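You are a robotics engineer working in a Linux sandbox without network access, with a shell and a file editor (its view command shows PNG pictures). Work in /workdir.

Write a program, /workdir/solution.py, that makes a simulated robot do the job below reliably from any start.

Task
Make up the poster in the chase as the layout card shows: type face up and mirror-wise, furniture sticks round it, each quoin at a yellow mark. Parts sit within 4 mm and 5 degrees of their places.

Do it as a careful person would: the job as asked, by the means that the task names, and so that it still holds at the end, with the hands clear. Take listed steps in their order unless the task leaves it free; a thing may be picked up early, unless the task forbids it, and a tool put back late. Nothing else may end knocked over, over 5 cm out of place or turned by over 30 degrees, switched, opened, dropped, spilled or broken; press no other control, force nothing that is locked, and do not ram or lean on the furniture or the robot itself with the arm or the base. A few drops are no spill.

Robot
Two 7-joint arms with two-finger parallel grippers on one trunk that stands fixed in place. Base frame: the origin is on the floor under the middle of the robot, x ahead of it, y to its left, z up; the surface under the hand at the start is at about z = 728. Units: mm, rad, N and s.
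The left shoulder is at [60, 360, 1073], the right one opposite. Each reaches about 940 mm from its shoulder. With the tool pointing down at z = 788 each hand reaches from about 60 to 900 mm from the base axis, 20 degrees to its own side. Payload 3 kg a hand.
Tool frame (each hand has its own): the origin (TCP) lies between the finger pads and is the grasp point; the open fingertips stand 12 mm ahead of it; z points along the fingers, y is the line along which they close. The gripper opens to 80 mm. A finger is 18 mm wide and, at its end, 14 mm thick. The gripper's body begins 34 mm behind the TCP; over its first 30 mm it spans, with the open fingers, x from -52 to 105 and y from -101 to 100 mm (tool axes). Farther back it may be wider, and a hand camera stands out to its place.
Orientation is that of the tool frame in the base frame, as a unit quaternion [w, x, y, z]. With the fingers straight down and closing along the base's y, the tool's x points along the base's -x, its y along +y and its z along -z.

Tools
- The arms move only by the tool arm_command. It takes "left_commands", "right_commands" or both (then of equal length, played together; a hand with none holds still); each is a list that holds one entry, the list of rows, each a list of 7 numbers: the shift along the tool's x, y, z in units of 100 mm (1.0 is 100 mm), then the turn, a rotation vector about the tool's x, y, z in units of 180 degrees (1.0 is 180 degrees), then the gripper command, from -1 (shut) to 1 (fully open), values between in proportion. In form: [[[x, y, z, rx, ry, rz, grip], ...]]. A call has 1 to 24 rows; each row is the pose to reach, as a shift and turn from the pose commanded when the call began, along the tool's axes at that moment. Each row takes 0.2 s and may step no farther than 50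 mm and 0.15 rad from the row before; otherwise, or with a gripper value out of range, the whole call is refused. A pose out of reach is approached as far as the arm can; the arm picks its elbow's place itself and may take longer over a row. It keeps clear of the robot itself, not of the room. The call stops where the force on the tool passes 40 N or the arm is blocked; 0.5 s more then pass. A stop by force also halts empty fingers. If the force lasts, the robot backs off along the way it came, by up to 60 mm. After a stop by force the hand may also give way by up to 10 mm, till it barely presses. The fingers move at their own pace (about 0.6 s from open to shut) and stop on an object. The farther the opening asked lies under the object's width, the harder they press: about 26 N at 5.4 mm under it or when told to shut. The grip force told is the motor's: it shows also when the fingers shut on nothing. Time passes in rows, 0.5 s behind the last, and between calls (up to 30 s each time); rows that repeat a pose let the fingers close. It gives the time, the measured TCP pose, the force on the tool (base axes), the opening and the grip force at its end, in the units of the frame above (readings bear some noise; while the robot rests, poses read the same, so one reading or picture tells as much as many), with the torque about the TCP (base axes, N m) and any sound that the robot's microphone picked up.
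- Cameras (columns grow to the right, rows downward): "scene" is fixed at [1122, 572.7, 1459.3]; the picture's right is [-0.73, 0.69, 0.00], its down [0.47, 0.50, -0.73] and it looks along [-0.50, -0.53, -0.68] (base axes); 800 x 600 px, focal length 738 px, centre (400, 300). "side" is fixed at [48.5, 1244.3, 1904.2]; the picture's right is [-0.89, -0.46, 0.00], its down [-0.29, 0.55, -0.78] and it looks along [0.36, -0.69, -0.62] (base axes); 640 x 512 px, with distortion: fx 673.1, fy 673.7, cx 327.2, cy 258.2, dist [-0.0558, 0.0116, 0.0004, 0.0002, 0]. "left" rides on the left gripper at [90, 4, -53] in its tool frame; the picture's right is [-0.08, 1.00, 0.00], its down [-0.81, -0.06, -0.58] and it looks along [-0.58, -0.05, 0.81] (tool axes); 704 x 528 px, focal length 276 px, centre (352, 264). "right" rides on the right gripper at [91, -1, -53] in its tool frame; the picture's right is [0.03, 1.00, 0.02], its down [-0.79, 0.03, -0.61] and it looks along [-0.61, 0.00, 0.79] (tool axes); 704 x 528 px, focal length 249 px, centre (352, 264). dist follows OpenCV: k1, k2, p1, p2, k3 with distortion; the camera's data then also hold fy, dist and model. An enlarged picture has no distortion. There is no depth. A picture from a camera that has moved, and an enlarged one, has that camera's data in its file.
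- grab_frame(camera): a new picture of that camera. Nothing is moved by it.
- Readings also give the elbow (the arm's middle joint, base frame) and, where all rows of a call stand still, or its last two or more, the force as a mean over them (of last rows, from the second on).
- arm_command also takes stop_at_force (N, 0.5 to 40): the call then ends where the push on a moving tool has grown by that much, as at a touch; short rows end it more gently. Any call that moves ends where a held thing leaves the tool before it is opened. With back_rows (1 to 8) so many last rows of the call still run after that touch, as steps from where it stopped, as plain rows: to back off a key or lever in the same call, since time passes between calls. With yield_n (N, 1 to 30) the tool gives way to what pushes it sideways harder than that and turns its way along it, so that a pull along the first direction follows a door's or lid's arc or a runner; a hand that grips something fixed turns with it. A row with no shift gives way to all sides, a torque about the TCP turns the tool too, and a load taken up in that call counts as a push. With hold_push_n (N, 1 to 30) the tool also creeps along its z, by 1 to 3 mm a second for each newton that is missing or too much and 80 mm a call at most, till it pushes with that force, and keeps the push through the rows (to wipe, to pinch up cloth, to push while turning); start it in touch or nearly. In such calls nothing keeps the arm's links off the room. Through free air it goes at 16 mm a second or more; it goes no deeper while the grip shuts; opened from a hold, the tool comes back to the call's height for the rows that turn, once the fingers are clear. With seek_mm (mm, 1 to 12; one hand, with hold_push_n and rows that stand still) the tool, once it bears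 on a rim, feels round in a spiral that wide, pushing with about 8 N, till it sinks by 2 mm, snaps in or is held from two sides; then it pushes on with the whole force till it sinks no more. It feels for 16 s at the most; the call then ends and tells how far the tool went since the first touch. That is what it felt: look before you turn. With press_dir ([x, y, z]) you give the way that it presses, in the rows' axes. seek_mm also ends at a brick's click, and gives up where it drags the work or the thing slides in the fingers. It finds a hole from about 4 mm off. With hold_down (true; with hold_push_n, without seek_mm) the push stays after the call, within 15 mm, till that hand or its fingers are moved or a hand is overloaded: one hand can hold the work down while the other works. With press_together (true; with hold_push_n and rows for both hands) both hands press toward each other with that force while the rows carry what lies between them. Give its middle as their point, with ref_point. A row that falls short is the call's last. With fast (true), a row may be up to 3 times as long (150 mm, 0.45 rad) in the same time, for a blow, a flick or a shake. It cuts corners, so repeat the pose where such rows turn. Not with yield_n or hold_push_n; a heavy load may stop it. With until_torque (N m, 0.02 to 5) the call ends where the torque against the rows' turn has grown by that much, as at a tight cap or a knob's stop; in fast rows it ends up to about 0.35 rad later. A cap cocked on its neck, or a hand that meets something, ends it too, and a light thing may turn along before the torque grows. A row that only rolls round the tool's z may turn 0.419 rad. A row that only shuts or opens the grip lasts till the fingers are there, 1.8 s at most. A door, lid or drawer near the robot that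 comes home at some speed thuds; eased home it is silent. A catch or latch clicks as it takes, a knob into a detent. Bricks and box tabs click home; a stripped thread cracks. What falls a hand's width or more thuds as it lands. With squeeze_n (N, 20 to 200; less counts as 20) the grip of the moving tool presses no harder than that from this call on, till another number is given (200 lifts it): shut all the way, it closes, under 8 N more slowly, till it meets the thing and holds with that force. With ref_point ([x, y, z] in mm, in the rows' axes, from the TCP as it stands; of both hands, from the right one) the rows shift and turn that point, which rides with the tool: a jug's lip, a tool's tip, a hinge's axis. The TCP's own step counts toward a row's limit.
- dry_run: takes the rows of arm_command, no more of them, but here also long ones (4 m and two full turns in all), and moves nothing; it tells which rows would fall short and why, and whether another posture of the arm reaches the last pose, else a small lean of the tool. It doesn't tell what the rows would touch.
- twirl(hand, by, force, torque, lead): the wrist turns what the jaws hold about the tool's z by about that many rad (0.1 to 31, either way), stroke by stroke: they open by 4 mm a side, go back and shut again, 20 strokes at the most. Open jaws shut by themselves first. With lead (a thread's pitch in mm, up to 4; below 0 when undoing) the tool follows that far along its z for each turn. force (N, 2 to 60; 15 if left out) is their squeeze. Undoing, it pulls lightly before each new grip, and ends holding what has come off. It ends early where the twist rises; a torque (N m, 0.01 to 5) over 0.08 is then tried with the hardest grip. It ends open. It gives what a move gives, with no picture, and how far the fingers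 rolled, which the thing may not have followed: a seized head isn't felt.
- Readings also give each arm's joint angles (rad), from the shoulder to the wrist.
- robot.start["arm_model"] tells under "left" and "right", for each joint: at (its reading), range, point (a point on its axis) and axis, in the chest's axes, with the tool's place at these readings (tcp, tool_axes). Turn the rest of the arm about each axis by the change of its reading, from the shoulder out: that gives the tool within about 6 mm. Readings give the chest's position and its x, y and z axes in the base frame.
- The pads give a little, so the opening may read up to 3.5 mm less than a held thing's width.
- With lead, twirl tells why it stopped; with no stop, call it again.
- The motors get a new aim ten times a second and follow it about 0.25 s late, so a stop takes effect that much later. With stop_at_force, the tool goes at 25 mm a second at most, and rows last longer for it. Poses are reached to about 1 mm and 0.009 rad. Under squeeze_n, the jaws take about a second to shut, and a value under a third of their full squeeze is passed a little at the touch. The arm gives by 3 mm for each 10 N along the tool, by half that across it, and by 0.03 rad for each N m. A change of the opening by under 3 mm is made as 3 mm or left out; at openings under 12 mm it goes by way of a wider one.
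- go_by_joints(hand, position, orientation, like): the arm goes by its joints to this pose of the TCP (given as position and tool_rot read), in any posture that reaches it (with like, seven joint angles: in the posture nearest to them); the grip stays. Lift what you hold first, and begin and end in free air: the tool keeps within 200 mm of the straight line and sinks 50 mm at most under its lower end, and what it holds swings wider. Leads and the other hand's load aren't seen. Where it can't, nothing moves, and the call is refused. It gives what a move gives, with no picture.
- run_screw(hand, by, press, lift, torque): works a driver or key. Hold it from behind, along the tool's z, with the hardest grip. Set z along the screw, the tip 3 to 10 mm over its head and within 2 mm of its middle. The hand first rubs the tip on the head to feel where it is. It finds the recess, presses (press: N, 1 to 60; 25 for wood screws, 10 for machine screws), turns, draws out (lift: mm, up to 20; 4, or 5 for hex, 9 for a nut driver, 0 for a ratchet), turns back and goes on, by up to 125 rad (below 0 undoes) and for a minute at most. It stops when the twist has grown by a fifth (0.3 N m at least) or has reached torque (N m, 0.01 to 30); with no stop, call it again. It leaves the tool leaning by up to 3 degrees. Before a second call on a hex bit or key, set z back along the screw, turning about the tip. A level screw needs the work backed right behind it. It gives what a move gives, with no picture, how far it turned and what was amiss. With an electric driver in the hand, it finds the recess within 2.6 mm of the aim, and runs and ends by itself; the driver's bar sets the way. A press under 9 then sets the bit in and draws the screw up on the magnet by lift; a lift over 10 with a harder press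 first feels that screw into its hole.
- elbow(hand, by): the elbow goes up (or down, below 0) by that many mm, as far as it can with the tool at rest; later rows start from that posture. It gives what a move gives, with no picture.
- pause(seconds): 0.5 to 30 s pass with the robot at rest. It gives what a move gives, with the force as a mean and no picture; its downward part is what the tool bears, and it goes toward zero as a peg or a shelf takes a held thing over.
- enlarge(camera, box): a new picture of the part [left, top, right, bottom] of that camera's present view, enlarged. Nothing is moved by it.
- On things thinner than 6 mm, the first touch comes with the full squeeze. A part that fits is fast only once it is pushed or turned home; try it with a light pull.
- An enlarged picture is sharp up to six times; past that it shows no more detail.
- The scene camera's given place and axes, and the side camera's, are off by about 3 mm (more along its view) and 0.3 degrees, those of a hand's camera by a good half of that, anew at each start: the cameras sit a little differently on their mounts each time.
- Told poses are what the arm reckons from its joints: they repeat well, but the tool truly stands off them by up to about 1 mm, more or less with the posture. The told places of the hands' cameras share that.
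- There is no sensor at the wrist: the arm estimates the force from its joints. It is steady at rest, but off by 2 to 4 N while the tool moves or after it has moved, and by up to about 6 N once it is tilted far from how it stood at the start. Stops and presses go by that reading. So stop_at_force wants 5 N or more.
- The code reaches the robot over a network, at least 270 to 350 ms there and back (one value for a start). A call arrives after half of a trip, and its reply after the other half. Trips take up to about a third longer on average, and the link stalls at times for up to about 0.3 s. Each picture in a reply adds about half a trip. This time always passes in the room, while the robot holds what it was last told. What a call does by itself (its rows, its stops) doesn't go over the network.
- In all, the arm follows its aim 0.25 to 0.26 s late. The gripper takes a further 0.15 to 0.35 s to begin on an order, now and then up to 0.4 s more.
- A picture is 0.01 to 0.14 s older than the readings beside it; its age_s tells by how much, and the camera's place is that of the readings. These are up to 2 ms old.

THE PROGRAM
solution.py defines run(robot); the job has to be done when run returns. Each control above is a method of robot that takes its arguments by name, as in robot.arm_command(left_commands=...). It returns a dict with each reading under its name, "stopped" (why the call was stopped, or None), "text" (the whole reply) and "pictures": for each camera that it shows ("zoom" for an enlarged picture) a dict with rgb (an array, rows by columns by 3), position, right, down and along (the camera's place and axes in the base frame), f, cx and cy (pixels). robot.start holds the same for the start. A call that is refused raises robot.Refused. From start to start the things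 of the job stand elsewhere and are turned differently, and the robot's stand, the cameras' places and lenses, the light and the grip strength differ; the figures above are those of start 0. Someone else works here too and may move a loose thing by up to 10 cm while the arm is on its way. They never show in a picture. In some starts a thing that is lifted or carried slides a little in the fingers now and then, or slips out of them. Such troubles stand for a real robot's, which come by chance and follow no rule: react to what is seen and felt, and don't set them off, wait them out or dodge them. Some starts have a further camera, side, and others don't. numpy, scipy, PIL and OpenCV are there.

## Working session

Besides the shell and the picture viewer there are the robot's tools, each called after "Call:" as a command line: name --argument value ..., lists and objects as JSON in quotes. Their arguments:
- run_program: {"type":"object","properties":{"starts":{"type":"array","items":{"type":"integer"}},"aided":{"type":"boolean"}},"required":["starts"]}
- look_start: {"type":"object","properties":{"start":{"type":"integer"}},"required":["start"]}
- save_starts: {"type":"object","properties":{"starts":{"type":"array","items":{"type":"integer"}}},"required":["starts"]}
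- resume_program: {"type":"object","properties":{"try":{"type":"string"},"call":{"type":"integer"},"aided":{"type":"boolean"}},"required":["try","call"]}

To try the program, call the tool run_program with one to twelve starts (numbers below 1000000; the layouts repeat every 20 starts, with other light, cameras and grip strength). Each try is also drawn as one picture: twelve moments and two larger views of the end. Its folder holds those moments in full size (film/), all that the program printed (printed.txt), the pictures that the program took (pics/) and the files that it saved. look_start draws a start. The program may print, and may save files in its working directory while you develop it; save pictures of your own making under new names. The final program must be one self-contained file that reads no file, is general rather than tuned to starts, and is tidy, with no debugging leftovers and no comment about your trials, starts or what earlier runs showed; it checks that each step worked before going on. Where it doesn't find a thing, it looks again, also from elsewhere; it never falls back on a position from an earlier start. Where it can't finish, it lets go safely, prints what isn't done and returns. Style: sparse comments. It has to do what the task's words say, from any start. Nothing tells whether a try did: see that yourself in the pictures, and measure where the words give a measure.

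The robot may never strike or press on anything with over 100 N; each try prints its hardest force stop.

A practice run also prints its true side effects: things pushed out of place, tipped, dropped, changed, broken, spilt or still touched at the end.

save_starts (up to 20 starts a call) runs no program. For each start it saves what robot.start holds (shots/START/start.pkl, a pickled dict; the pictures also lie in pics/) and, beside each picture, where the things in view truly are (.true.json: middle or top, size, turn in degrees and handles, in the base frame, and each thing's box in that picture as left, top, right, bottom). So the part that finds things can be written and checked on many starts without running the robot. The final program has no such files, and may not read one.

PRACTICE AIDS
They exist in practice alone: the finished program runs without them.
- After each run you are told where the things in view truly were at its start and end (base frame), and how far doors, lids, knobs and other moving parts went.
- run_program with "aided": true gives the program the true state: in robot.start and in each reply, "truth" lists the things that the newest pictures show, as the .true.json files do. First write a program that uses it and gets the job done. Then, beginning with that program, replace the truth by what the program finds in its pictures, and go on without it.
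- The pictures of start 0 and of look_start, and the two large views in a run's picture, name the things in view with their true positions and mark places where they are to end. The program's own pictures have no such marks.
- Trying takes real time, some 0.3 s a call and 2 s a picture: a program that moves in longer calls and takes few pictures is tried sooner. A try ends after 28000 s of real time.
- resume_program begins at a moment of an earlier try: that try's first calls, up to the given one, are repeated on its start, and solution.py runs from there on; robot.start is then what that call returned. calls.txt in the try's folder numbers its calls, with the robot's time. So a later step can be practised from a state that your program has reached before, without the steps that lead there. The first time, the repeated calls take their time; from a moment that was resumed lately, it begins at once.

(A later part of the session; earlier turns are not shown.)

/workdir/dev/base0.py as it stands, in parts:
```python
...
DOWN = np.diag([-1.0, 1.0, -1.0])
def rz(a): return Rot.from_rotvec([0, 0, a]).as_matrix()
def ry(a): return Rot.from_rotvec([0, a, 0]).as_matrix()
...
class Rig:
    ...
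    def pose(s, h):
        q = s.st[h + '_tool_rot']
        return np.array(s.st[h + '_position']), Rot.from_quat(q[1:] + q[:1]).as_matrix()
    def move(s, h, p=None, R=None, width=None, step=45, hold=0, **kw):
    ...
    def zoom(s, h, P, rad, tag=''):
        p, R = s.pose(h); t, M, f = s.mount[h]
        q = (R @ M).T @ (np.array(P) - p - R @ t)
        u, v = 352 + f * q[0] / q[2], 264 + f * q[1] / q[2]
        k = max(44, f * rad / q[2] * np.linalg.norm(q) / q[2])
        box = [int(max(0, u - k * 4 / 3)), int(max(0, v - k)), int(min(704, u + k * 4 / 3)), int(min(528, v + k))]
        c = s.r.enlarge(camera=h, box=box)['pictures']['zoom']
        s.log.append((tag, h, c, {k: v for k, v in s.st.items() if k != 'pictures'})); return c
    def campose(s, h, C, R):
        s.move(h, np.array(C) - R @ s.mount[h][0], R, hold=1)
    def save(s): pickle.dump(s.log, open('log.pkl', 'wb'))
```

View /workdir/tmp/a.png

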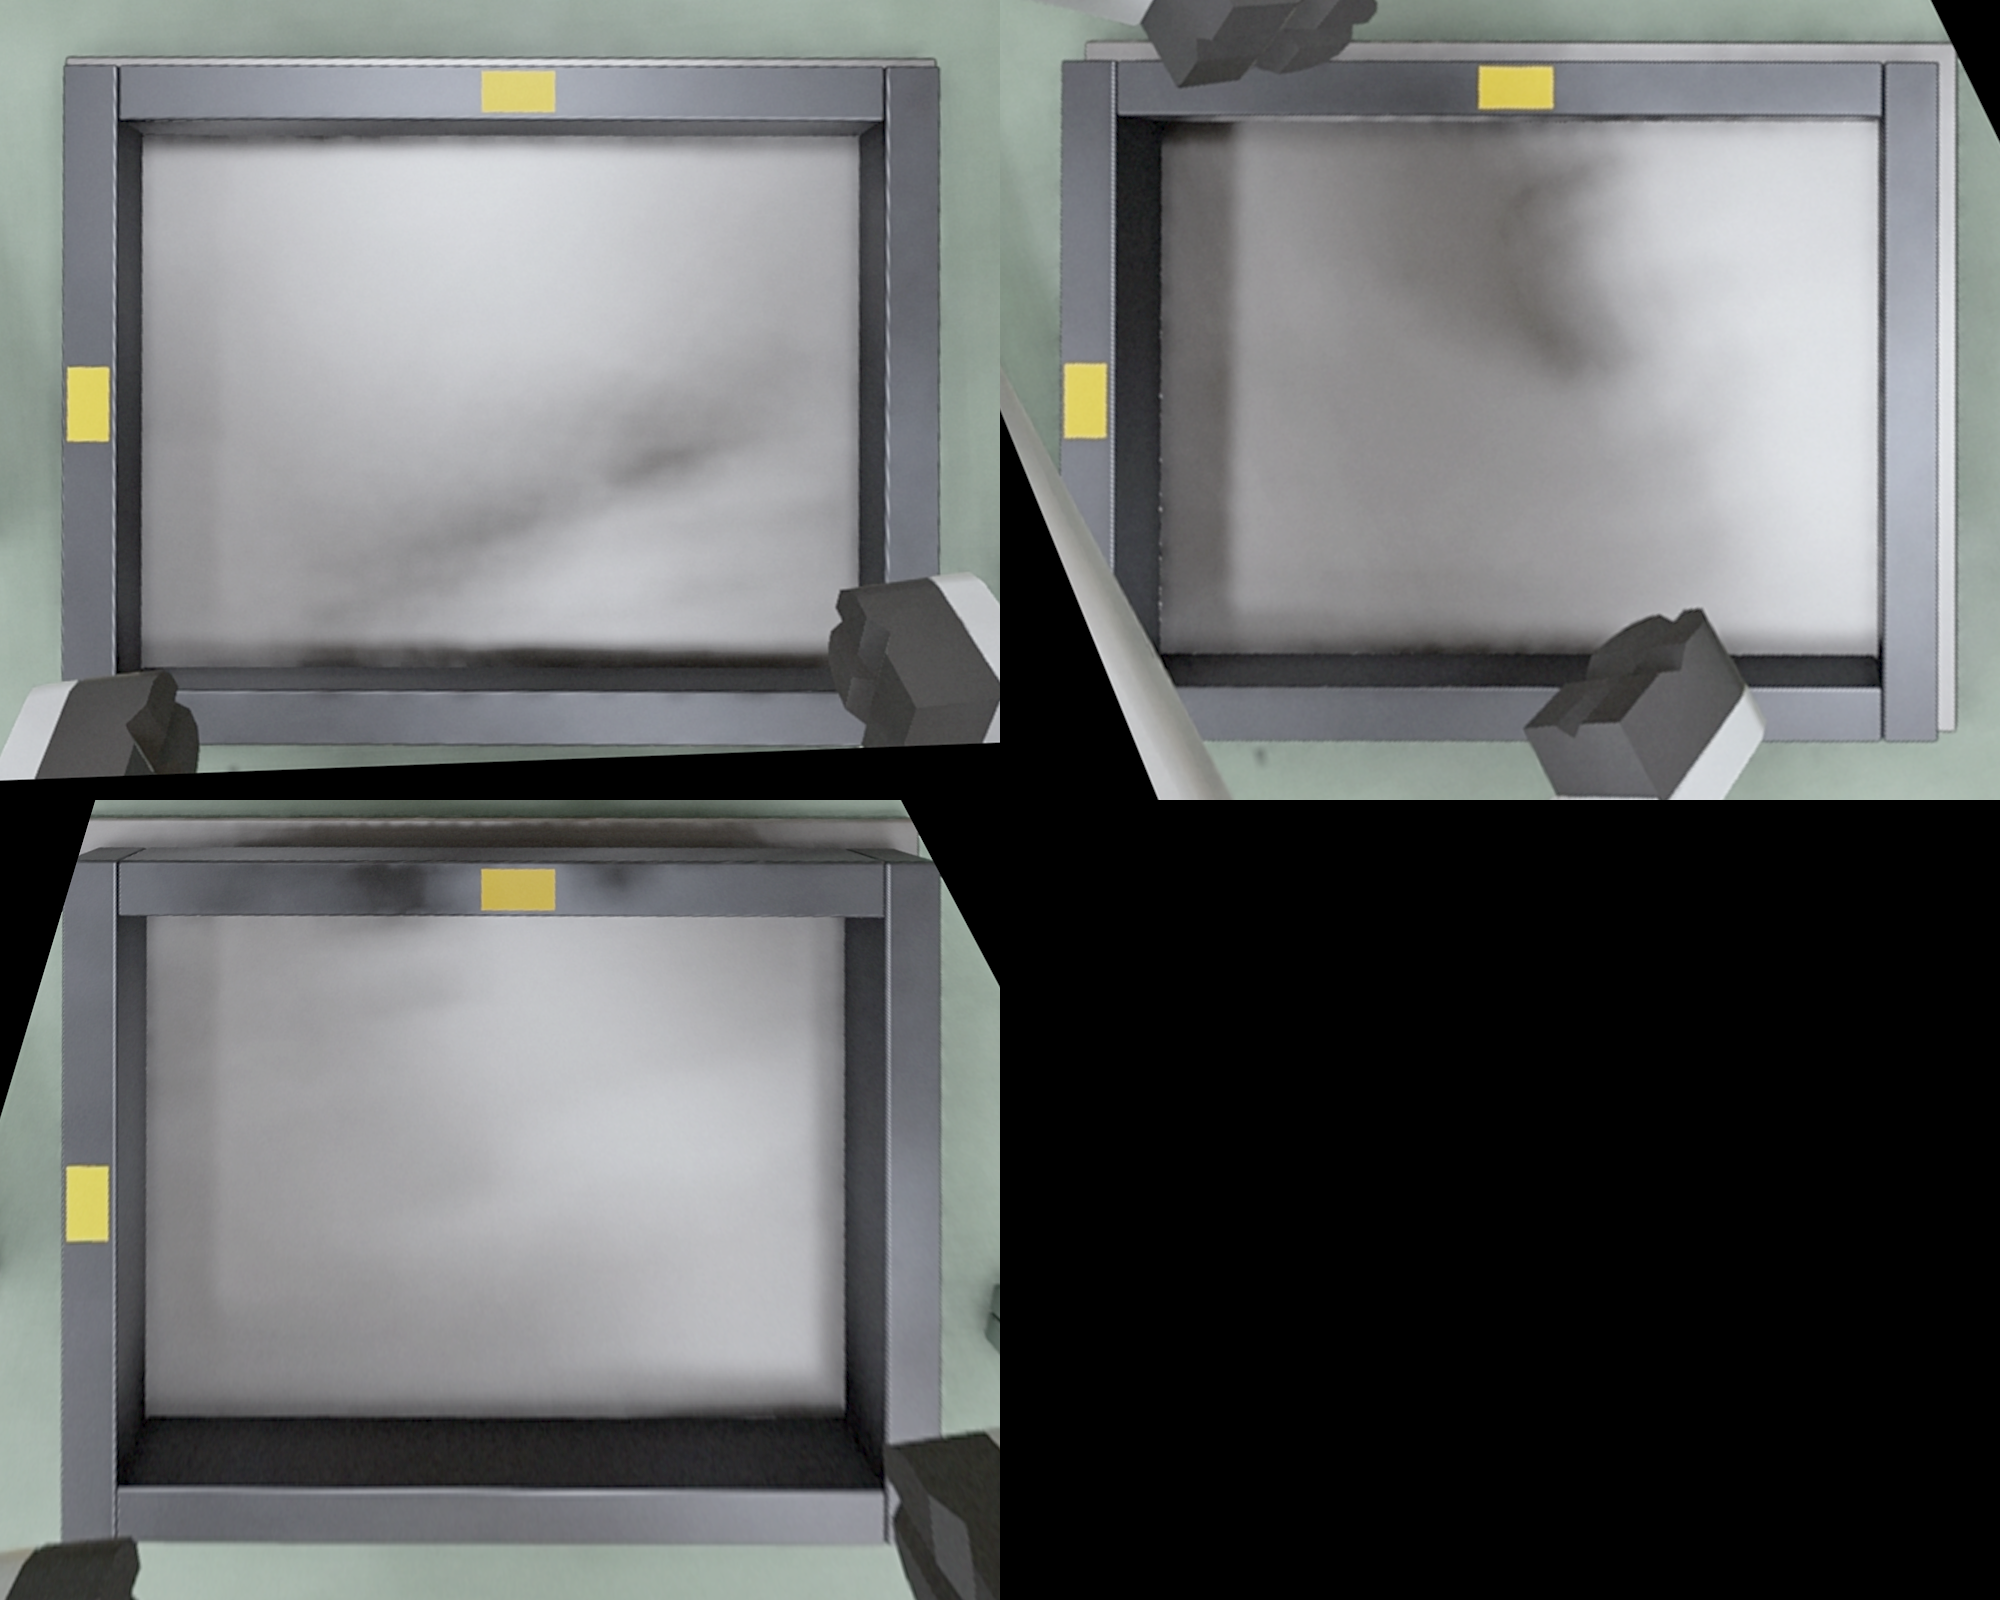

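View /workdir/tmp/b.png

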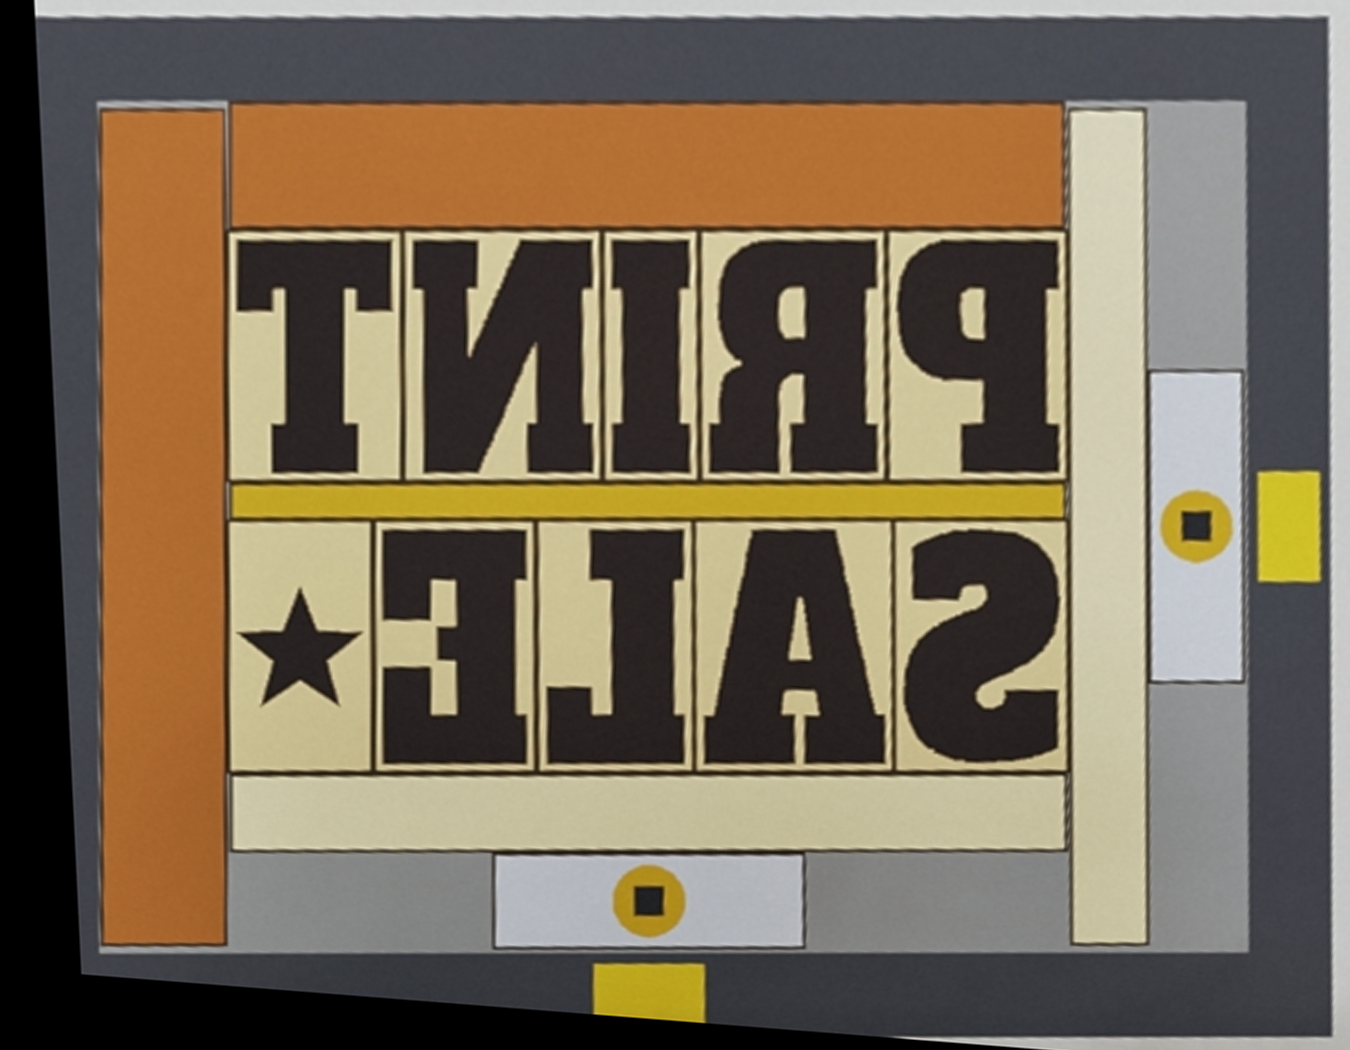

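```bash
cd /workdir; cat dev/base0.py - > solution.py <<'E'

def run(robot):
    g = Rig(robot)
    np.set_printoptions(precision=2, suppress=True)
    g.move('right', [450, -400, 1000], DOWN)
    eu = -np.array([0.12355677, 0.99233751, 0]); ev = np.array([0.99233751, -0.12355677, 0])
    O = np.array([544.5, 144.1, 0])
    def W(u, v, z): return O + u * eu + v * ev + [0, 0, z]
    R0 = rz(-0.1239) @ DOWN
    def show(t, r): print(t, r['time'], r['left_position'], r['left_tool_rot'], r['left_ft_force'], r['left_grip_width'], r['left_grasp_force'], r['stopped'])
    def touch(tag, u, v, z0, z1):
        show('  above', g.move('left', W(u, v, 775), R0, width=0))
        show('  above', g.move('left', W(u, v, z0), R0, hold=2))
        r = g.move('left', W(u, v, z1), R0, step=1.5, stop_at_force=6); show(tag, r)
        if tag == 'floor': print(r['text'])
        r = robot.pause(seconds=0.5); g.st.update(r); show('  pause', r)
        for k in range(4):
            r = robot.arm_command(left_commands=[[[0, 0, -0.005, 0, 0, 0, -1]] * 3]); g.st.update(r); show('  up', r)
        g.move('left', W(u, v, 775), R0)
    touch('floor', 95, 70, 750, 725)
    touch('wall', 60, -7, 760, 735)
    touch('table', 130, -60, 750, 725)
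    for name, a, b in (('headwall', (95, 110), (95, 140)), ('footwall', (95, 25), (95, 0)), ('leftwall', (30, 70), (0, 70)), ('rightwall', (165, 70), (195, 70))):
        g.move('left', W(*a, 775), R0); show('  in', g.move('left', W(*a, 752), R0, hold=2))
        r = g.move('left', W(*b, 752), R0, step=1.5, stop_at_force=10); show(name, r)
        d = np.array(r['left_position']) - O; print('   uv', d @ eu, d @ ev)
        r = robot.pause(seconds=0.5); g.st.update(r); show('  pause', r)
        g.move('left', W(*a, 752), R0)
    g.move('left', W(95, 70, 800), R0, width=80)
    c = W(95.8, 71, 748)
    for yaw, tilt, h, back in ((0, .6, 220, 0), (-1.2, .5, 220, 0), (-2.4, .3, 220, 0), (-3.1, .1, 220, 0), (0, 0, 220, 40), (1.2, .5, 220, 0), (0, .9, 160, -30)):
        R = rz(yaw) @ DOWN @ ry(tilt)
        g.campose('left', c + [0, 0, h] - rz(yaw) @ [back, 0, 0], R)
        print(g.st['left_joint angles'], g.st["left joints allow a turn about the tool's z of"])
        g.zoom('left', c, 130, 'chase')
    g.save()
E
```

```text
(no output)
```

Call:
run_program --starts '[8]' --aided true

```text
start 8: the program ran to its end; ended at 103 s after 63 calls; force stops 1, the hardest at 85 N; side effects: none; picture: runs/004_start8/film.png
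truly, at the start (base frame, mm): wide furniture stick middle [597.0, -219.0, 737.0], turned 88.0 degrees; wide furniture stick middle [667.0, -229.0, 737.0], turned -108.0 degrees; poster letter t middle [688.0, 261.0, 741.0], turned -83.0 degrees; poster letter n middle [393.0, 313.0, 741.0], turned 43.0 degrees; poster letter i middle [621.0, 371.0, 741.0], turned 140.0 degrees; poster letter r middle [548.0, 301.0, 741.0], turned -168.0 degrees; poster letter p middle [491.0, -312.0, 741.0], turned 15.0 degrees; star ornament middle [579.0, 221.0, 741.0], turned -18.0 degrees; poster letter e middle [460.0, 217.0, 741.0], turned 22.0 degrees; poster letter l middle [764.0, -40.0, 741.0], turned -157.0 degrees; poster letter a middle [484.0, 309.0, 741.0], turned -75.0 degrees; poster letter s middle [435.0, 80.0, 741.0], turned -101.0 degrees; thick brass rule middle [556.0, -119.0, 741.0], turned 11.0 degrees; narrow furniture stick middle [734.0, -233.0, 737.0], turned 89.0 degrees; narrow furniture stick middle [533.0, -239.0, 737.0], turned -86.0 degrees; poster quoin middle [420.0, -105.0, 738.0], turned 65.0 degrees
truly, at the end (base frame, mm): wide furniture stick middle [597.0, -219.0, 737.0], turned 88.0 degrees; wide furniture stick middle [667.0, -229.0, 737.0], turned -108.0 degrees; poster letter t middle [688.0, 261.0, 741.0], turned -83.0 degrees; poster letter n middle [393.0, 313.0, 741.0], turned 43.0 degrees; poster letter i middle [621.0, 371.0, 741.0], turned 140.0 degrees; poster letter r middle [548.0, 301.0, 741.0], turned -168.0 degrees; poster letter p middle [491.0, -312.0, 741.0], turned 15.0 degrees; star ornament middle [579.0, 221.0, 741.0], turned -18.0 degrees; poster letter e middle [460.0, 217.0, 741.0], turned 22.0 degrees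; poster letter l middle [764.0, -40.0, 741.0], turned -157.0 degrees; poster letter a middle [484.0, 309.0, 741.0], turned -75.0 degrees; poster letter s middle [435.0, 80.0, 741.0], turned -101.0 degrees; thick brass rule middle [556.0, -119.0, 741.0], turned 11.0 degrees; narrow furniture stick middle [734.0, -233.0, 737.0], turned 89.0 degrees; narrow furniture stick middle [533.0, -239.0, 737.0], turned -86.0 degrees; poster quoin middle [420.0, -105.0, 738.0], turned 65.0 degrees
ause 49.6 [663.4, 33.0, 752.1] [-0.001, 0.062, 0.998, 0.002] [-0.4, -0.1, 1.3] 0.0 0.1 None
  in 53.3 [558.0, 47.0, 751.3] [-0.002, 0.065, 0.998, 0.0] [-0.3, -0.2, -0.3] 0.0 0.0 None
stopped stopped in row 15 (left hand): the force on the tool changed by as much as was asked; the commanded pose now lies on the row's line, as far along as the tool got
footwall 57.1 [541.2, 48.7, 752.6] [0.001, 0.06, 0.998, -0.004] [0.7, -0.1, -1.4] 0.0 0.0 stopped in row 15 (left hand): the force on the tool changed by as much as was asked; the commanded pose now lies on the row's line, as far along as the tool got
   uv 95.07673579499999 8.512602075000045
  pause 58.4 [541.2, 48.7, 752.7] [0.001, 0.06, 0.998, -0.004] [0.2, 0.2, -1.5] 0.0 0.1 None
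  in 62.1 [610.1, 106.0, 752.0] [0.002, 0.06, 0.998, -0.001] [-2.1, 1.6, 0.2] 0.0 0.0 None
stopped stopped in row 16 (left hand): the force on the tool changed by as much as was asked; the commanded pose now lies on the row's line, as far along as the tool got
leftwall 66.0 [612.1, 121.5, 751.5] [0.001, 0.063, 0.998, -0.001] [1.1, -1.1, 1.5] 0.0 0.1 stopped in row 16 (left hand): the force on the tool changed by as much as was asked; the commanded pose now lies on the row's line, as far along as the tool got
   uv 14.074390073999993 69.87439867800002
  pause 67.3 [612.1, 121.5, 751.5] [0.0, 0.063, 0.998, -0.001] [1.5, -1.5, 1.1] 0.0 0.0 None
  in 71.4 [593.4, -29.0, 751.6] [-0.001, 0.06, 0.998, 0.001] [0.0, 0.4, 1.2] 0.0 0.1 None
stopped stopped in row 13 (left hand): the force on the tool changed by as much as was asked; the commanded pose now lies on the row's line, as far along as the tool got
rightwall 74.7 [592.1, -39.5, 752.0] [-0.001, 0.061, 0.998, 0.0] [-1.1, 1.7, 0.1] 0.0 0.0 stopped in row 13 (left hand): the force on the tool changed by as much as was asked; the commanded pose now lies on the row's line, as far along as the tool got
   uv 176.311864584 69.92028844800002
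  pause 76.0 [592.1, -39.5, 752.0] [-0.001, 0.061, 0.998, 0.0] [-1.3, 1.9, 0.6] 0.0 0.1 None
[0.333, 1.026, 0.168, 0.962, 0.112, 1.703, 0.443] [4.363, -1.745]
[0.534, 0.908, 0.199, 1.157, -0.391, 1.548, -0.405] [3.316, -2.618]
[0.325, 0.457, 0.391, 1.979, -0.672, 0.81, -1.237] [2.618, -3.491]
[-0.017, 0.305, 0.632, 2.231, -0.421, 0.613, -2.171] [1.92, -4.538]
[0.408, 0.559, 0.103, 1.693, -0.072, 0.901, 0.541] [4.538, -2.094]
[0.222, 0.517, 0.134, 1.895, 0.606, 0.843, 1.103] [5.76, -1.047]
[0.276, 1.412, 0.272, 0.468, 0.185, 1.977, 0.675] [4.363, -1.396]
```

```bash
cd /workdir; cut -c1-260 runs/004_start8/printed.txt | head -70; cat runs/004_start8/calls.txt | head -30
```

```text
  above 3.6 [602.2, 40.7, 774.7] [-0.002, 0.061, 0.998, 0.0] [0.8, -0.4, -0.8] 0.0 16.4 None
  above 5.1 [602.7, 41.2, 750.3] [0.005, 0.065, 0.998, -0.001] [-0.9, 0.5, 1.1] 0.0 16.7 None
stopped stopped in row 5 (left hand): the force on the tool changed by as much as was asked; the commanded pose now lies on the row's line, as far along as the tool got
floor 6.8 [602.8, 41.3, 747.7] [0.004, 0.063, 0.998, 0.002] [0.7, -1.1, 1.2] 0.0 16.5 stopped in row 5 (left hand): the force on the tool changed by as much as was asked; the commanded pose now lies on the row's line, as far along as the tool got
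time: 6.8
left_position: [602.8, 41.3, 747.7]
left_tool_rot: [0.004, 0.063, 0.998, 0.002]
left_ft_force: [0.7, -1.1, 1.2]
left_torque: [0.25, 0.03, 0.08]
left_grip_width: 0.0
left_grasp_force: 16.5
left_joint angles: [0.447, 0.761, 0.082, 1.859, -0.124, 0.522, 0.489]
left_elbow: [307.0, 233.9, 1245.0]
right_position: [449.6, -400.5, 999.7]
right_tool_rot: [0.0, 0.0, 1.0, 0.0]
right_ft_force: [-0.4, -0.9, 0.5]
right_torque: [0.11, -0.21, 0.02]
right_grip_width: 80.1
right_grasp_force: 0.0
right_joint angles: [-0.04, -0.377, -0.063, 2.665, -0.031, 0.853, -0.08]
right_elbow: [20.1, -363.9, 1397.0]
left joints allow a turn about the tool's z of: [4.712, -2.269]
chest position: [-0.0, -0.0, 1073.0]
chest axes: [[1.0, 0.0, 0.0], [0.0, 1.0, 0.0], [0.0, 0.0, 1.0]]
stopped in row 5 (left hand): the force on the tool changed by as much as was asked; the commanded pose now lies on the row's line, as far along as the tool got
  pause 8.2 [602.8, 41.2, 747.7] [0.004, 0.063, 0.998, 0.002] [0.7, -1.2, 1.2] 0.0 16.8 None
  up 9.6 [602.8, 41.2, 747.7] [0.004, 0.063, 0.998, 0.002] [0.3, -1.1, 1.9] 0.0 16.5 None
  up 11.0 [602.7, 41.3, 749.1] [0.004, 0.063, 0.998, 0.002] [0.3, -0.3, 0.4] 0.0 16.4 None
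  up 12.4 [602.7, 41.3, 749.1] [0.004, 0.063, 0.998, 0.002] [0.2, -0.3, 0.4] 0.0 16.8 None
  up 13.8 [602.6, 41.1, 750.0] [0.004, 0.063, 0.998, 0.002] [-0.3, -0.9, 0.5] 0.0 16.4 None
  above 16.1 [530.0, 85.6, 775.4] [0.0, 0.058, 0.998, 0.001] [1.3, -0.8, 1.5] 0.0 16.8 None
stopped stopped in row 3 (left hand): the force on the tool passed its limit at 85 N (the readings are from after the stop); the commanded pose is now the measured one
  above 17.3 [530.2, 85.0, 764.7] [-0.003, 0.063, 0.998, 0.001] [-0.1, -0.7, 0.6] 0.3 0.1 stopped in row 3 (left hand): the force on the tool passed its limit at 85 N (the readings are from after the stop); the commanded pose is now the measured one
stopped stopped in row 3 (left hand): the force on the tool changed by as much as was asked; the commanded pose now lies on the row's line, as far along as the tool got
wall 19.2 [530.1, 84.9, 763.7] [-0.003, 0.063, 0.998, 0.002] [0.4, -0.1, 0.3] 0.0 0.1 stopped in row 3 (left hand): the force on the tool changed by as much as was asked; the commanded pose now lies on the row's line, as far along as the tool got
  pause 20.5 [530.2, 84.9, 763.7] [-0.003, 0.063, 0.998, 0.002] [0.4, 0.0, 0.4] 0.0 0.0 None
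  up 21.9 [530.2, 84.9, 763.7] [-0.003, 0.063, 0.998, 0.002] [0.5, 0.0, 0.3] 0.0 0.0 None
  up 23.3 [530.4, 85.0, 764.9] [-0.003, 0.063, 0.998, 0.002] [0.9, 0.5, -0.1] 0.0 0.0 None
  up 24.8 [530.4, 85.0, 764.9] [-0.003, 0.063, 0.998, 0.002] [0.8, 0.5, -0.2] 0.0 0.1 None
  up 26.2 [530.5, 85.1, 765.7] [-0.003, 0.063, 0.998, 0.002] [0.0, 0.6, -0.9] 0.0 0.0 None
  above 28.5 [468.5, 22.3, 774.7] [-0.001, 0.062, 0.998, 0.002] [0.0, 0.5, 1.0] 0.0 0.0 None
  above 29.9 [469.1, 22.9, 750.5] [0.001, 0.061, 0.998, -0.001] [-0.5, 0.2, 1.2] 0.0 0.1 None
stopped stopped in row 9 (left hand): the force on the tool changed by as much as was asked; the commanded pose now lies on the row's line, as far along as the tool got
table 32.5 [469.7, 22.4, 741.7] [0.001, 0.062, 0.998, 0.0] [-1.7, -0.3, 2.6] 0.0 0.0 stopped in row 9 (left hand): the force on the tool changed by as much as was asked; the commanded pose now lies on the row's line, as far along as the tool got
  pause 33.8 [469.8, 22.4, 741.7] [0.001, 0.061, 0.998, -0.001] [-1.8, -0.3, 2.6] 0.0 0.1 None
  up 35.2 [469.8, 22.4, 741.7] [0.002, 0.062, 0.998, -0.001] [-1.7, -0.2, 2.6] 0.0 0.1 None
  up 36.6 [469.9, 22.5, 742.7] [0.002, 0.062, 0.998, -0.001] [-1.4, 0.4, 1.7] 0.0 0.1 None
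  up 38.0 [469.9, 22.5, 742.7] [0.002, 0.062, 0.998, -0.001] [-1.5, 0.4, 1.6] 0.0 0.1 None
  up 39.4 [469.8, 22.4, 743.8] [0.002, 0.062, 0.998, -0.001] [-1.7, 0.2, 1.6] 0.0 0.1 None
  in 43.5 [641.5, 36.3, 752.0] [0.002, 0.058, 0.998, -0.004] [-0.8, -1.3, 1.3] 0.0 0.1 None
stopped stopped in row 20 (left hand): the force on the tool changed by as much as was asked; the commanded pose now lies on the row's line, as far along as the tool got
headwall 48.3 [663.7, 32.9, 751.4] [-0.001, 0.062, 0.998, 0.002] [-0.4, -0.6, 1.3] 0.0 0.2 stopped in row 20 (left hand): the force on the tool changed by as much as was asked; the commanded pose now lies on the row's line, as far along as the tool got
   uv 95.61996412799999 132.02614401600005
  pause 49.6 [663.4, 33.0, 752.1] [-0.001, 0.062, 0.998, 0.002] [-0.4, -0.1, 1.3] 0.0 0.1 None
  in 53.3 [558.0, 47.0, 751.3] [-0.002, 0.065, 0.998, 0.0] [-0.3, -0.2, -0.3] 0.0 0.0 None
stopped stopped in row 15 (left hand): the force on the tool changed by as much as was asked; the commanded pose now lies on the row's line, as far along as the tool got
footwall 57.1 [541.2, 48.7, 752.6] [0.001, 0.06, 0.998, -0.004] [0.7, -0.1, -1.4] 0.0 0.0 stopped in row 15 (left hand): the force on the tool changed by as much as was asked; the commanded pose now lies on the row's line, as far along as the tool got
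   uv 95.07673579499999 8.512602075000045
  pause 58.4 [541.2, 48.7, 752.7] [0.001, 0.06, 0.998, -0.004] [0.2, 0.2, -1.5] 0.0 0.1 None
  in 62.1 [610.1, 106.0, 752.0] [0.002, 0.06, 0.998, -0.001] [-2.1, 1.6, 0.2] 0.0 0.0 None
stopped stopped in row 16 (left hand): the force on the tool changed by as much as was asked; the commanded pose now lies on the row's line, as far along as the tool got
leftwall 66.0 [612.1, 121.5, 751.5] [0.001, 0.063, 0.998, -0.001] [1.1, -1.1, 1.5] 0.0 0.1 stopped in row 16 (left hand): the force on the tool changed by as much as was asked; the commanded pose now lies on the row's line, as far along as the tool got
   uv 14.074390073999993 69.87439867800002
  pause 67.3 [612.1, 121.5, 751.5] [0.0, 0.063, 0.998, -0.001] [1.5, -1.5, 1.1] 0.0 0.0 None
  in 71.4 [593.4, -29.0, 751.6] [-0.001, 0.06, 0.998, 0.001] [0.0, 0.4, 1.2] 0.0 0.1 None
stopped stopped in row 13 (left hand): the force on the tool changed by as much as was asked; the commanded pose now lies on the row's line, as far along as the tool got
rightwall 74.7 [592.1, -39.5, 752.0] [-0.001, 0.061, 0.998, 0.0] [-1.1, 1.7, 0.1] 0.0 0.0 stopped in row 13 (left hand): the force on the tool changed by as much as was asked; the commanded pose now lies on the row's line, as far along as the tool got
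   uv 176.311864584 69.92028844800002
  pause 76.0 [592.1, -39.5, 752.0] [-0.001, 0.061, 0.998, 0.0] [-1.3, 1.9, 0.6] 0.0 0.1 None
[0.333, 1.026, 0.168, 0.962, 0.112, 1.703, 0.443] [4.363, -1.745]
1 1.3 s arm_command
2 3.6 s arm_command
3 5.1 s arm_command
4 6.8 s arm_command
5 8.2 s pause
6 9.6 s arm_command
7 11.0 s arm_command
8 12.4 s arm_command
9 13.8 s arm_command
10 14.9 s arm_command
11 16.1 s arm_command
12 17.3 s arm_command
13 19.2 s arm_command
14 20.5 s pause
15 21.9 s arm_command
16 23.3 s arm_command
17 24.8 s arm_command
18 26.2 s arm_command
19 27.2 s arm_command
20 28.5 s arm_command
21 29.9 s arm_command
22 32.5 s arm_command
23 33.8 s pause
24 35.2 s arm_command
25 36.6 s arm_command
26 38.0 s arm_command
27 39.4 s arm_command
28 40.4 s arm_command
29 42.1 s arm_command
30 43.5 s arm_command
```

```bash
cd /workdir; cat dev/base0.py - > solution.py <<'E'

def run(robot):
    g = Rig(robot)
    np.set_printoptions(precision=2, suppress=True, linewidth=200)
    g.move('right', [450, -400, 1000], DOWN)
    cp, cR = np.array(robot.start['left_position']), Rot.from_quat(np.roll(robot.start['left_tool_rot'], -1)).as_matrix()
    def path(tag, pts, R=None, **kw):
        nonlocal cp, cR
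        R = cR if R is None else R
        w = Rot.from_matrix(cR.T @ R).as_rotvec()
        rows = [[*map(float, cR.T @ (np.array(p) - cp) / 100), *map(float, w * (k + 1) / len(pts) / np.pi), 0.0] for k, p in enumerate(pts)]
        r = robot.arm_command(left_commands=[rows], **kw); g.st.update(r)
        cp, cR = np.array(pts[-1], float), R
        p, Q = g.pose('left')
        print(tag, r['time'], p - cp, 1000 * Rot.from_matrix(Q @ cR.T).as_rotvec(), r['left_ft_force'], r['stopped'])
    def line(tag, p, n, R=None, **kw): path(tag, [cp + (np.array(p) - cp) * (k + 1) / n for k in range(n)], R, **kw)
    line('start', [600, 40, 820], 8, DOWN)
    line('hold', cp, 3); line('hold', cp, 10)
    for ax in range(3):
        for s in (1, 1, 1, 1, 1, 1, -1, -1, -1, -1, -1, -1):
            line('ax%d %+d' % (ax, s), cp + np.eye(3)[ax] * .3 * s, 1)
    rng = np.random.default_rng(0)
    P = np.array([600, 40, 820.])
    for k in range(8):
        q = P + rng.normal(size=3) * [30, 30, 0]
        line('far', q + [0, 0, 20], 4, rz(rng.normal() * .15) @ DOWN)
        line('  down', q, 8, stop_at_force=8)
        path('  dither', [q + np.array([np.cos(j * 2.2), np.sin(j * 2.2), (-1) ** j * .7]) * 1.5 * (1 - j / 9) for j in range(10)])
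        for j in range(3):
            e = g.pose('left')[0] - q
            line('    corr', cp - e, 1); print('        left over', g.pose('left')[0] - q)
E
```

```text
(no output)
```

Call:
run_program --starts '[8]' --aided true

```text
start 8: the program ran to its end; ended at 124 s after 88 calls; force stops 0; side effects: none; picture: runs/005_start8/film.png
truly, at the start (base frame, mm): wide furniture stick middle [597.0, -219.0, 737.0], turned 88.0 degrees; wide furniture stick middle [667.0, -229.0, 737.0], turned -108.0 degrees; poster letter t middle [688.0, 261.0, 741.0], turned -83.0 degrees; poster letter n middle [393.0, 313.0, 741.0], turned 43.0 degrees; poster letter i middle [621.0, 371.0, 741.0], turned 140.0 degrees; poster letter r middle [548.0, 301.0, 741.0], turned -168.0 degrees; poster letter p middle [491.0, -312.0, 741.0], turned 15.0 degrees; star ornament middle [579.0, 221.0, 741.0], turned -18.0 degrees; poster letter e middle [460.0, 217.0, 741.0], turned 22.0 degrees; poster letter l middle [764.0, -40.0, 741.0], turned -157.0 degrees; poster letter a middle [484.0, 309.0, 741.0], turned -75.0 degrees; poster letter s middle [435.0, 80.0, 741.0], turned -101.0 degrees; thick brass rule middle [556.0, -119.0, 741.0], turned 11.0 degrees; narrow furniture stick middle [734.0, -233.0, 737.0], turned 89.0 degrees; narrow furniture stick middle [533.0, -239.0, 737.0], turned -86.0 degrees; poster quoin middle [420.0, -105.0, 738.0], turned 65.0 degrees
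truly, at the end (base frame, mm): wide furniture stick middle [597.0, -219.0, 737.0], turned 88.0 degrees; wide furniture stick middle [667.0, -229.0, 737.0], turned -108.0 degrees; poster letter t middle [688.0, 261.0, 741.0], turned -83.0 degrees; poster letter n middle [393.0, 313.0, 741.0], turned 43.0 degrees; poster letter i middle [621.0, 371.0, 741.0], turned 140.0 degrees; poster letter r middle [548.0, 301.0, 741.0], turned -168.0 degrees; poster letter p middle [491.0, -312.0, 741.0], turned 15.0 degrees; star ornament middle [579.0, 221.0, 741.0], turned -18.0 degrees; poster letter e middle [460.0, 217.0, 741.0], turned 22.0 degrees; poster letter l middle [764.0, -40.0, 741.0], turned -157.0 degrees; poster letter a middle [484.0, 309.0, 741.0], turned -75.0 degrees; poster letter s middle [435.0, 80.0, 741.0], turned -101.0 degrees; thick brass rule middle [556.0, -119.0, 741.0], turned 11.0 degrees; narrow furniture stick middle [734.0, -233.0, 737.0], turned 89.0 degrees; narrow furniture stick middle [533.0, -239.0, 737.0], turned -86.0 degrees; poster quoin middle [420.0, -105.0, 738.0], turned 65.0 degrees
r [-0.15 -0.54  0.3 ]
    corr 82.7 [ 0.45 -1.01 -0.1 ] [-1.78  4.11 -2.27] [-0.7, 1.5, 0.4] None
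        left over [ 0.75  0.06 -0.7 ]
    corr 83.7 [-0.4  -0.85  0.2 ] [-1.78  4.11 -2.27] [-1.1, 0.3, -0.4] None
        left over [-0.85  0.16  0.3 ]
far 85.3 [-0.07 -0.61 -0.5 ] [ 1.84  2.15 -4.21] [-1.1, 1.1, 0.4] None
  down 87.7 [-0.27 -0.61  0.1 ] [1.99 0.16 1.77] [0.0, -1.0, 0.9] None
  dither 90.5 [-0.27 -0.71  0.  ] [1.99 0.16 1.77] [0.1, -0.7, 0.4] None
    corr 91.5 [ 0.26 -0.72  0.1 ] [1.99 0.16 1.77] [0.1, -0.5, 0.1] None
        left over [ 0.53 -0.01  0.1 ]
    corr 92.7 [-0.62 -0.43  0.1 ] [1.99 0.16 1.77] [1.4, -0.2, 0.5] None
        left over [-0.87  0.29  0.  ]
    corr 93.8 [-0.29 -1.04  0.  ] [1.99 0.16 1.77] [0.7, -0.2, 0.4] None
        left over [ 0.33 -0.61 -0.1 ]
far 95.4 [-0.04 -0.59 -0.7 ] [-1.95 -2.05 -2.74] [0.7, -0.5, -0.2] None
  down 97.8 [-0.04 -0.79  0.2 ] [ 0.05 -2.   -2.74] [1.9, -1.0, -0.3] None
  dither 100.6 [ 0.16 -0.99 -0.3 ] [ 0.05 -2.   -2.74] [-0.1, 2.4, 0.7] None
    corr 101.6 [-0.29 -0.89 -0.8 ] [ 0.05 -2.   -2.74] [0.1, 1.8, 2.1] None
        left over [-0.44  0.11 -0.5 ]
    corr 102.6 [-0.13  0.12 -0.1 ] [ 0.05 -2.   -2.74] [1.1, 1.5, 0.8] None
        left over [0.16 1.01 0.7 ]
    corr 103.6 [-0.18 -0.68 -0.4 ] [ 0.05 -2.   -2.74] [1.4, 1.6, -0.4] None
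        left over [-0.04 -0.79 -0.3 ]
far 105.2 [-0.1  -1.02 -0.1 ] [ 3.99 -0.28  0.2 ] [-0.1, -0.2, 1.4] None
  down 107.7 [-0.1  -0.52  0.  ] [ 1.99 -0.14  0.2 ] [0.1, 0.4, 3.2] None
  dither 110.5 [-0.1  -0.62 -0.1 ] [ 1.99 -0.14  2.2 ] [0.4, 0.1, -0.3] None
    corr 111.5 [-0.21 -1.24 -0.2 ] [ 1.99 -0.14  2.2 ] [0.4, 0.2, -0.3] None
        left over [-0.1  -0.62 -0.1 ]
    corr 112.5 [ 0.09 -0.46 -0.3 ] [ 1.99 -0.14  2.2 ] [-0.3, 0.8, 0.4] None
        left over [ 0.3   0.78 -0.1 ]
    corr 113.5 [-0.62 -0.48 -0.3 ] [ 1.99 -0.14  0.2 ] [-0.6, 1.5, -0.2] None
        left over [-0.7  -0.02  0.  ]
far 115.1 [-0.57 -0.61  0.7 ] [-0.13 -8.   -2.62] [-0.1, -0.7, -0.5] None
  down 117.5 [ 0.03 -0.01  0.1 ] [-0.06 -4.   -4.62] [-1.7, -0.7, 0.9] None
  dither 120.4 [ 0.13 -0.71  0.3 ] [-0.06 -4.   -4.62] [2.0, 0.5, -0.4] None
    corr 121.4 [-0.34 -0.51 -0.3 ] [-0.09 -6.   -4.62] [1.8, 1.0, -0.6] None
        left over [-0.47  0.19 -0.6 ]
    corr 122.4 [-0.8  -0.32  0.1 ] [-0.06 -4.   -4.62] [1.8, 1.1, 0.3] None
        left over [-0.47  0.19  0.4 ]
    corr 123.4 [ 0.03 -0.22  0.2 ] [-0.06 -4.   -4.62] [1.2, 1.4, 0.1] None
        left over [0.83 0.09 0.1 ]
```

```bash
cd /workdir; cut -c1-200 runs/005_start8/printed.txt | head -80
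```

```text
start 3.7 [-0.2 -0.3  0.4] [0. 0. 2.] [0.1, -1.4, -0.2] None
hold 5.1 [-0.3 -0.2  0. ] [0. 0. 2.] [0.4, -1.2, -0.7] None
hold 7.9 [-0.3 -0.2  0. ] [0. 0. 2.] [0.2, -1.2, -0.7] None
ax0 +1 8.9 [-0.6 -0.2  0. ] [0. 0. 2.] [0.2, -1.2, -0.7] None
ax0 +1 9.9 [-0.9 -0.2  0. ] [0. 0. 2.] [0.2, -1.1, -0.7] None
ax0 +1 10.9 [-0.6  0.4 -0.2] [0. 0. 2.] [0.0, -1.4, -0.8] None
ax0 +1 11.9 [-0.2 -0.6 -0.1] [0. 0. 2.] [-0.3, -1.4, -0.9] None
ax0 +1 12.9 [-0.5 -0.5 -0.1] [0. 0. 2.] [-0.3, -1.4, -0.8] None
ax0 +1 13.9 [0.1 0.2 0.1] [0. 0. 2.] [-0.1, -0.3, -1.1] None
ax0 -1 15.0 [0.3 0.2 0. ] [0. 0. 2.] [-0.1, -0.3, -1.1] None
ax0 -1 16.0 [-0.3 -0.8 -0.1] [0. 0. 2.] [0.1, -1.0, -1.0] None
ax0 -1 17.0 [ 0.  -0.8 -0.1] [0. 0. 2.] [0.1, -1.0, -1.0] None
ax0 -1 18.0 [ 0.   0.  -0.2] [0. 0. 2.] [0.8, -1.8, -0.2] None
ax0 -1 19.0 [ 0.2 -0.3 -0.4] [0. 0. 2.] [0.7, -1.5, -0.3] None
ax0 -1 20.0 [ 0.6 -0.3 -0.4] [0. 0. 2.] [0.7, -1.6, -0.4] None
ax1 +1 21.0 [ 0.6 -0.6 -0.4] [0. 0. 2.] [0.7, -1.6, -0.4] None
ax1 +1 22.0 [ 0.   0.1 -0.3] [0. 0. 2.] [0.5, -0.9, 0.2] None
ax1 +1 23.0 [ 0.  -0.3 -0.3] [0. 0. 2.] [0.4, -0.9, 0.2] None
ax1 +1 24.1 [ 0.  -0.6 -0.3] [0. 0. 2.] [0.4, -0.9, 0.2] None
ax1 +1 25.1 [ 0.  -0.9 -0.3] [0. 0. 2.] [0.4, -0.9, 0.2] None
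ax1 +1 26.1 [-0.7 -0.3 -0.3] [0. 0. 2.] [1.0, -2.1, -0.2] None
ax1 -1 27.1 [-0.8 -0.1 -0.4] [0. 0. 2.] [1.0, -2.0, -0.1] None
ax1 -1 28.1 [-0.4 -0.5 -0.4] [0. 0. 2.] [0.4, -1.2, 0.3] None
ax1 -1 29.1 [-0.2 -0.1 -0.3] [0. 0. 2.] [0.3, -1.2, 0.3] None
ax1 -1 30.1 [-0.2  0.2 -0.3] [0. 0. 2.] [0.3, -1.2, 0.3] None
ax1 -1 31.1 [ 0.1 -0.2 -0.3] [0. 0. 2.] [-0.2, -0.9, 0.0] None
ax1 -1 32.1 [-0.6 -0.5 -0.3] [0. 0. 2.] [-0.1, -0.6, 0.5] None
ax2 +1 33.1 [-0.6 -0.4 -0.5] [0. 0. 2.] [0.0, -0.6, 0.5] None
ax2 +1 34.1 [-0.7 -0.5  0.3] [0. 0. 2.] [-0.8, 0.2, -0.3] None
ax2 +1 35.1 [-0.7 -0.5 -0.1] [0. 0. 2.] [-0.8, 0.2, -0.2] None
ax2 +1 36.2 [-0.7 -0.5 -0.4] [0. 0. 2.] [-0.8, 0.1, -0.2] None
ax2 +1 37.1 [-0.5 -0.5  0.2] [0. 0. 2.] [-1.3, -0.2, -0.5] None
ax2 +1 38.2 [-0.5 -0.5 -0.2] [0. 0. 2.] [-1.4, -0.2, -0.6] None
ax2 -1 39.2 [-0.5 -0.5  0.1] [0. 0. 2.] [-1.4, -0.1, -0.6] None
ax2 -1 40.2 [-0.5 -0.5  0.4] [0. 0. 2.] [-1.4, -0.2, -0.6] None
ax2 -1 41.2 [-0.6 -0.4 -0.3] [0. 0. 2.] [-2.0, -1.2, 0.2] None
ax2 -1 42.2 [-0.6 -0.4  0.1] [0. 0. 2.] [-2.0, -1.2, 0.2] None
ax2 -1 43.2 [-0.6 -0.4  0.4] [0. 0. 2.] [-2.1, -1.1, 0.2] None
ax2 -1 44.2 [-0.6 -0.4 -0.3] [0. 0. 2.] [-2.0, -1.9, -0.1] None
far 45.8 [-0.57 -0.34  0.  ] [ 0.02 -2.   -5.74] [-0.8, 0.4, 0.7] None
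  down 48.2 [-0.17 -0.54  0.4 ] [ 0.02 -2.   -5.74] [0.4, -0.3, -0.3] None
  dither 51.0 [-0.47 -0.44  0.2 ] [ 0.02 -2.   -5.74] [0.4, 1.6, -0.9] None
    corr 52.0 [-0.14 -0.07  0.4 ] [ 0.    0.   -5.74] [0.1, 1.5, -1.1] None
        left over [0.33 0.36 0.2 ]
    corr 53.0 [0.18 0.19 0.6 ] [ 0.02 -2.   -5.74] [0.0, 1.6, -1.1] None
        left over [0.33 0.26 0.2 ]
    corr 54.0 [-0.29 -0.25 -0.4 ] [ 0.02 -2.   -5.74] [0.5, 1.9, -1.3] None
        left over [-0.47 -0.44 -1.  ]
far 55.6 [ 0.17 -0.15 -0.6 ] [ 3.99  0.28 -4.01] [-1.1, 1.0, -1.0] None
  down 58.1 [ 0.57 -0.35  0.6 ] [ 3.99  0.28 -6.  ] [-0.9, -0.4, 0.5] None
  dither 60.9 [-0.03 -0.75 -0.1 ] [ 3.99  0.28 -6.  ] [-0.3, 0.2, -0.7] None
    corr 61.9 [ 0.24  0.   -0.2 ] [ 3.99  0.28 -6.  ] [-0.9, 0.9, -0.2] None
        left over [ 0.27  0.75 -0.1 ]
    corr 62.9 [ 0.21 -0.74  0.  ] [ 3.99  0.28 -6.  ] [-1.6, 0.4, -0.4] None
        left over [-0.03 -0.75  0.2 ]
    corr 63.9 [-0.02 -1.09  0.3 ] [ 3.99  0.28 -6.  ] [-1.7, 0.2, -1.0] None
        left over [-0.23 -0.35  0.3 ]
far 65.5 [-0.19 -0.54 -0.6 ] [ 2.01 -1.99 -0.2 ] [-0.9, 0.2, 0.6] None
  down 67.9 [-0.29 -0.84  0.  ] [ 0.01 -2.   -0.2 ] [1.2, -1.8, 0.7] None
  dither 70.7 [-0.19 -0.44  0.2 ] [ 0.01 -2.   -0.2 ] [-0.2, -0.5, -0.8] None
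    corr 71.7 [-0.48 -0.97  0.3 ] [ 0.01 -2.   -0.2 ] [-0.2, -0.5, -0.8] None
        left over [-0.29 -0.54  0.1 ]
    corr 72.8 [ 0.44 -0.81  0.4 ] [ 0.01 -2.   -0.2 ] [-0.6, -1.4, -1.3] None
        left over [0.91 0.16 0.1 ]
    corr 73.8 [-0.65 -0.35  0.5 ] [ 0.01 -2.   -0.2 ] [-0.5, -0.9, -0.9] None
        left over [-1.09  0.46  0.1 ]
far 75.4 [-0.55 -0.64 -0.4 ] [-3.89  2.22 -4.26] [0.8, 0.1, 0.4] None
  down 77.8 [ 0.25 -0.14  0.3 ] [-1.78  4.11 -4.26] [-0.5, -0.9, 0.9] None
  dither 80.7 [-0.15 -0.54  0.3 ] [-1.78  4.11 -2.27] [-2.3, 0.7, 1.0] None
    corr 81.7 [-0.3  -1.07  0.6 ] [-1.78  4.11 -2.27] [-2.3, 0.8, 1.0] None
        left over [-0.15 -0.54  0.3 ]
    corr 82.7 [ 0.45 -1.01 -0.1 ] [-1.78  4.11 -2.27] [-0.7, 1.5, 0.4] None
        left over [ 0.75  0.06 -0.7 ]
    corr 83.7 [-0.4  -0.85  0.2 ] [-1.78  4.11 -2.27] [-1.1, 0.3, -0.4] None
        left over [-0.85  0.16  0.3 ]
far 85.3 [-0.07 -0.61 -0.5 ] [ 1.84  2.15 -4.21] [-1.1, 1.1, 0.4] None
  down 87.7 [-0.27 -0.61  0.1 ] [1.99 0.16 1.77] [0.0, -1.0, 0.9] None
  dither 90.5 [-0.27 -0.71  0.  ] [1.99 0.16 1.77] [0.1, -0.7, 0.4] None
    corr 91.5 [ 0.26 -0.72  0.1 ] [1.99 0.16 1.77] [0.1, -0.5, 0.1] None
        left over [ 0.53 -0.01  0.1 ]
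```

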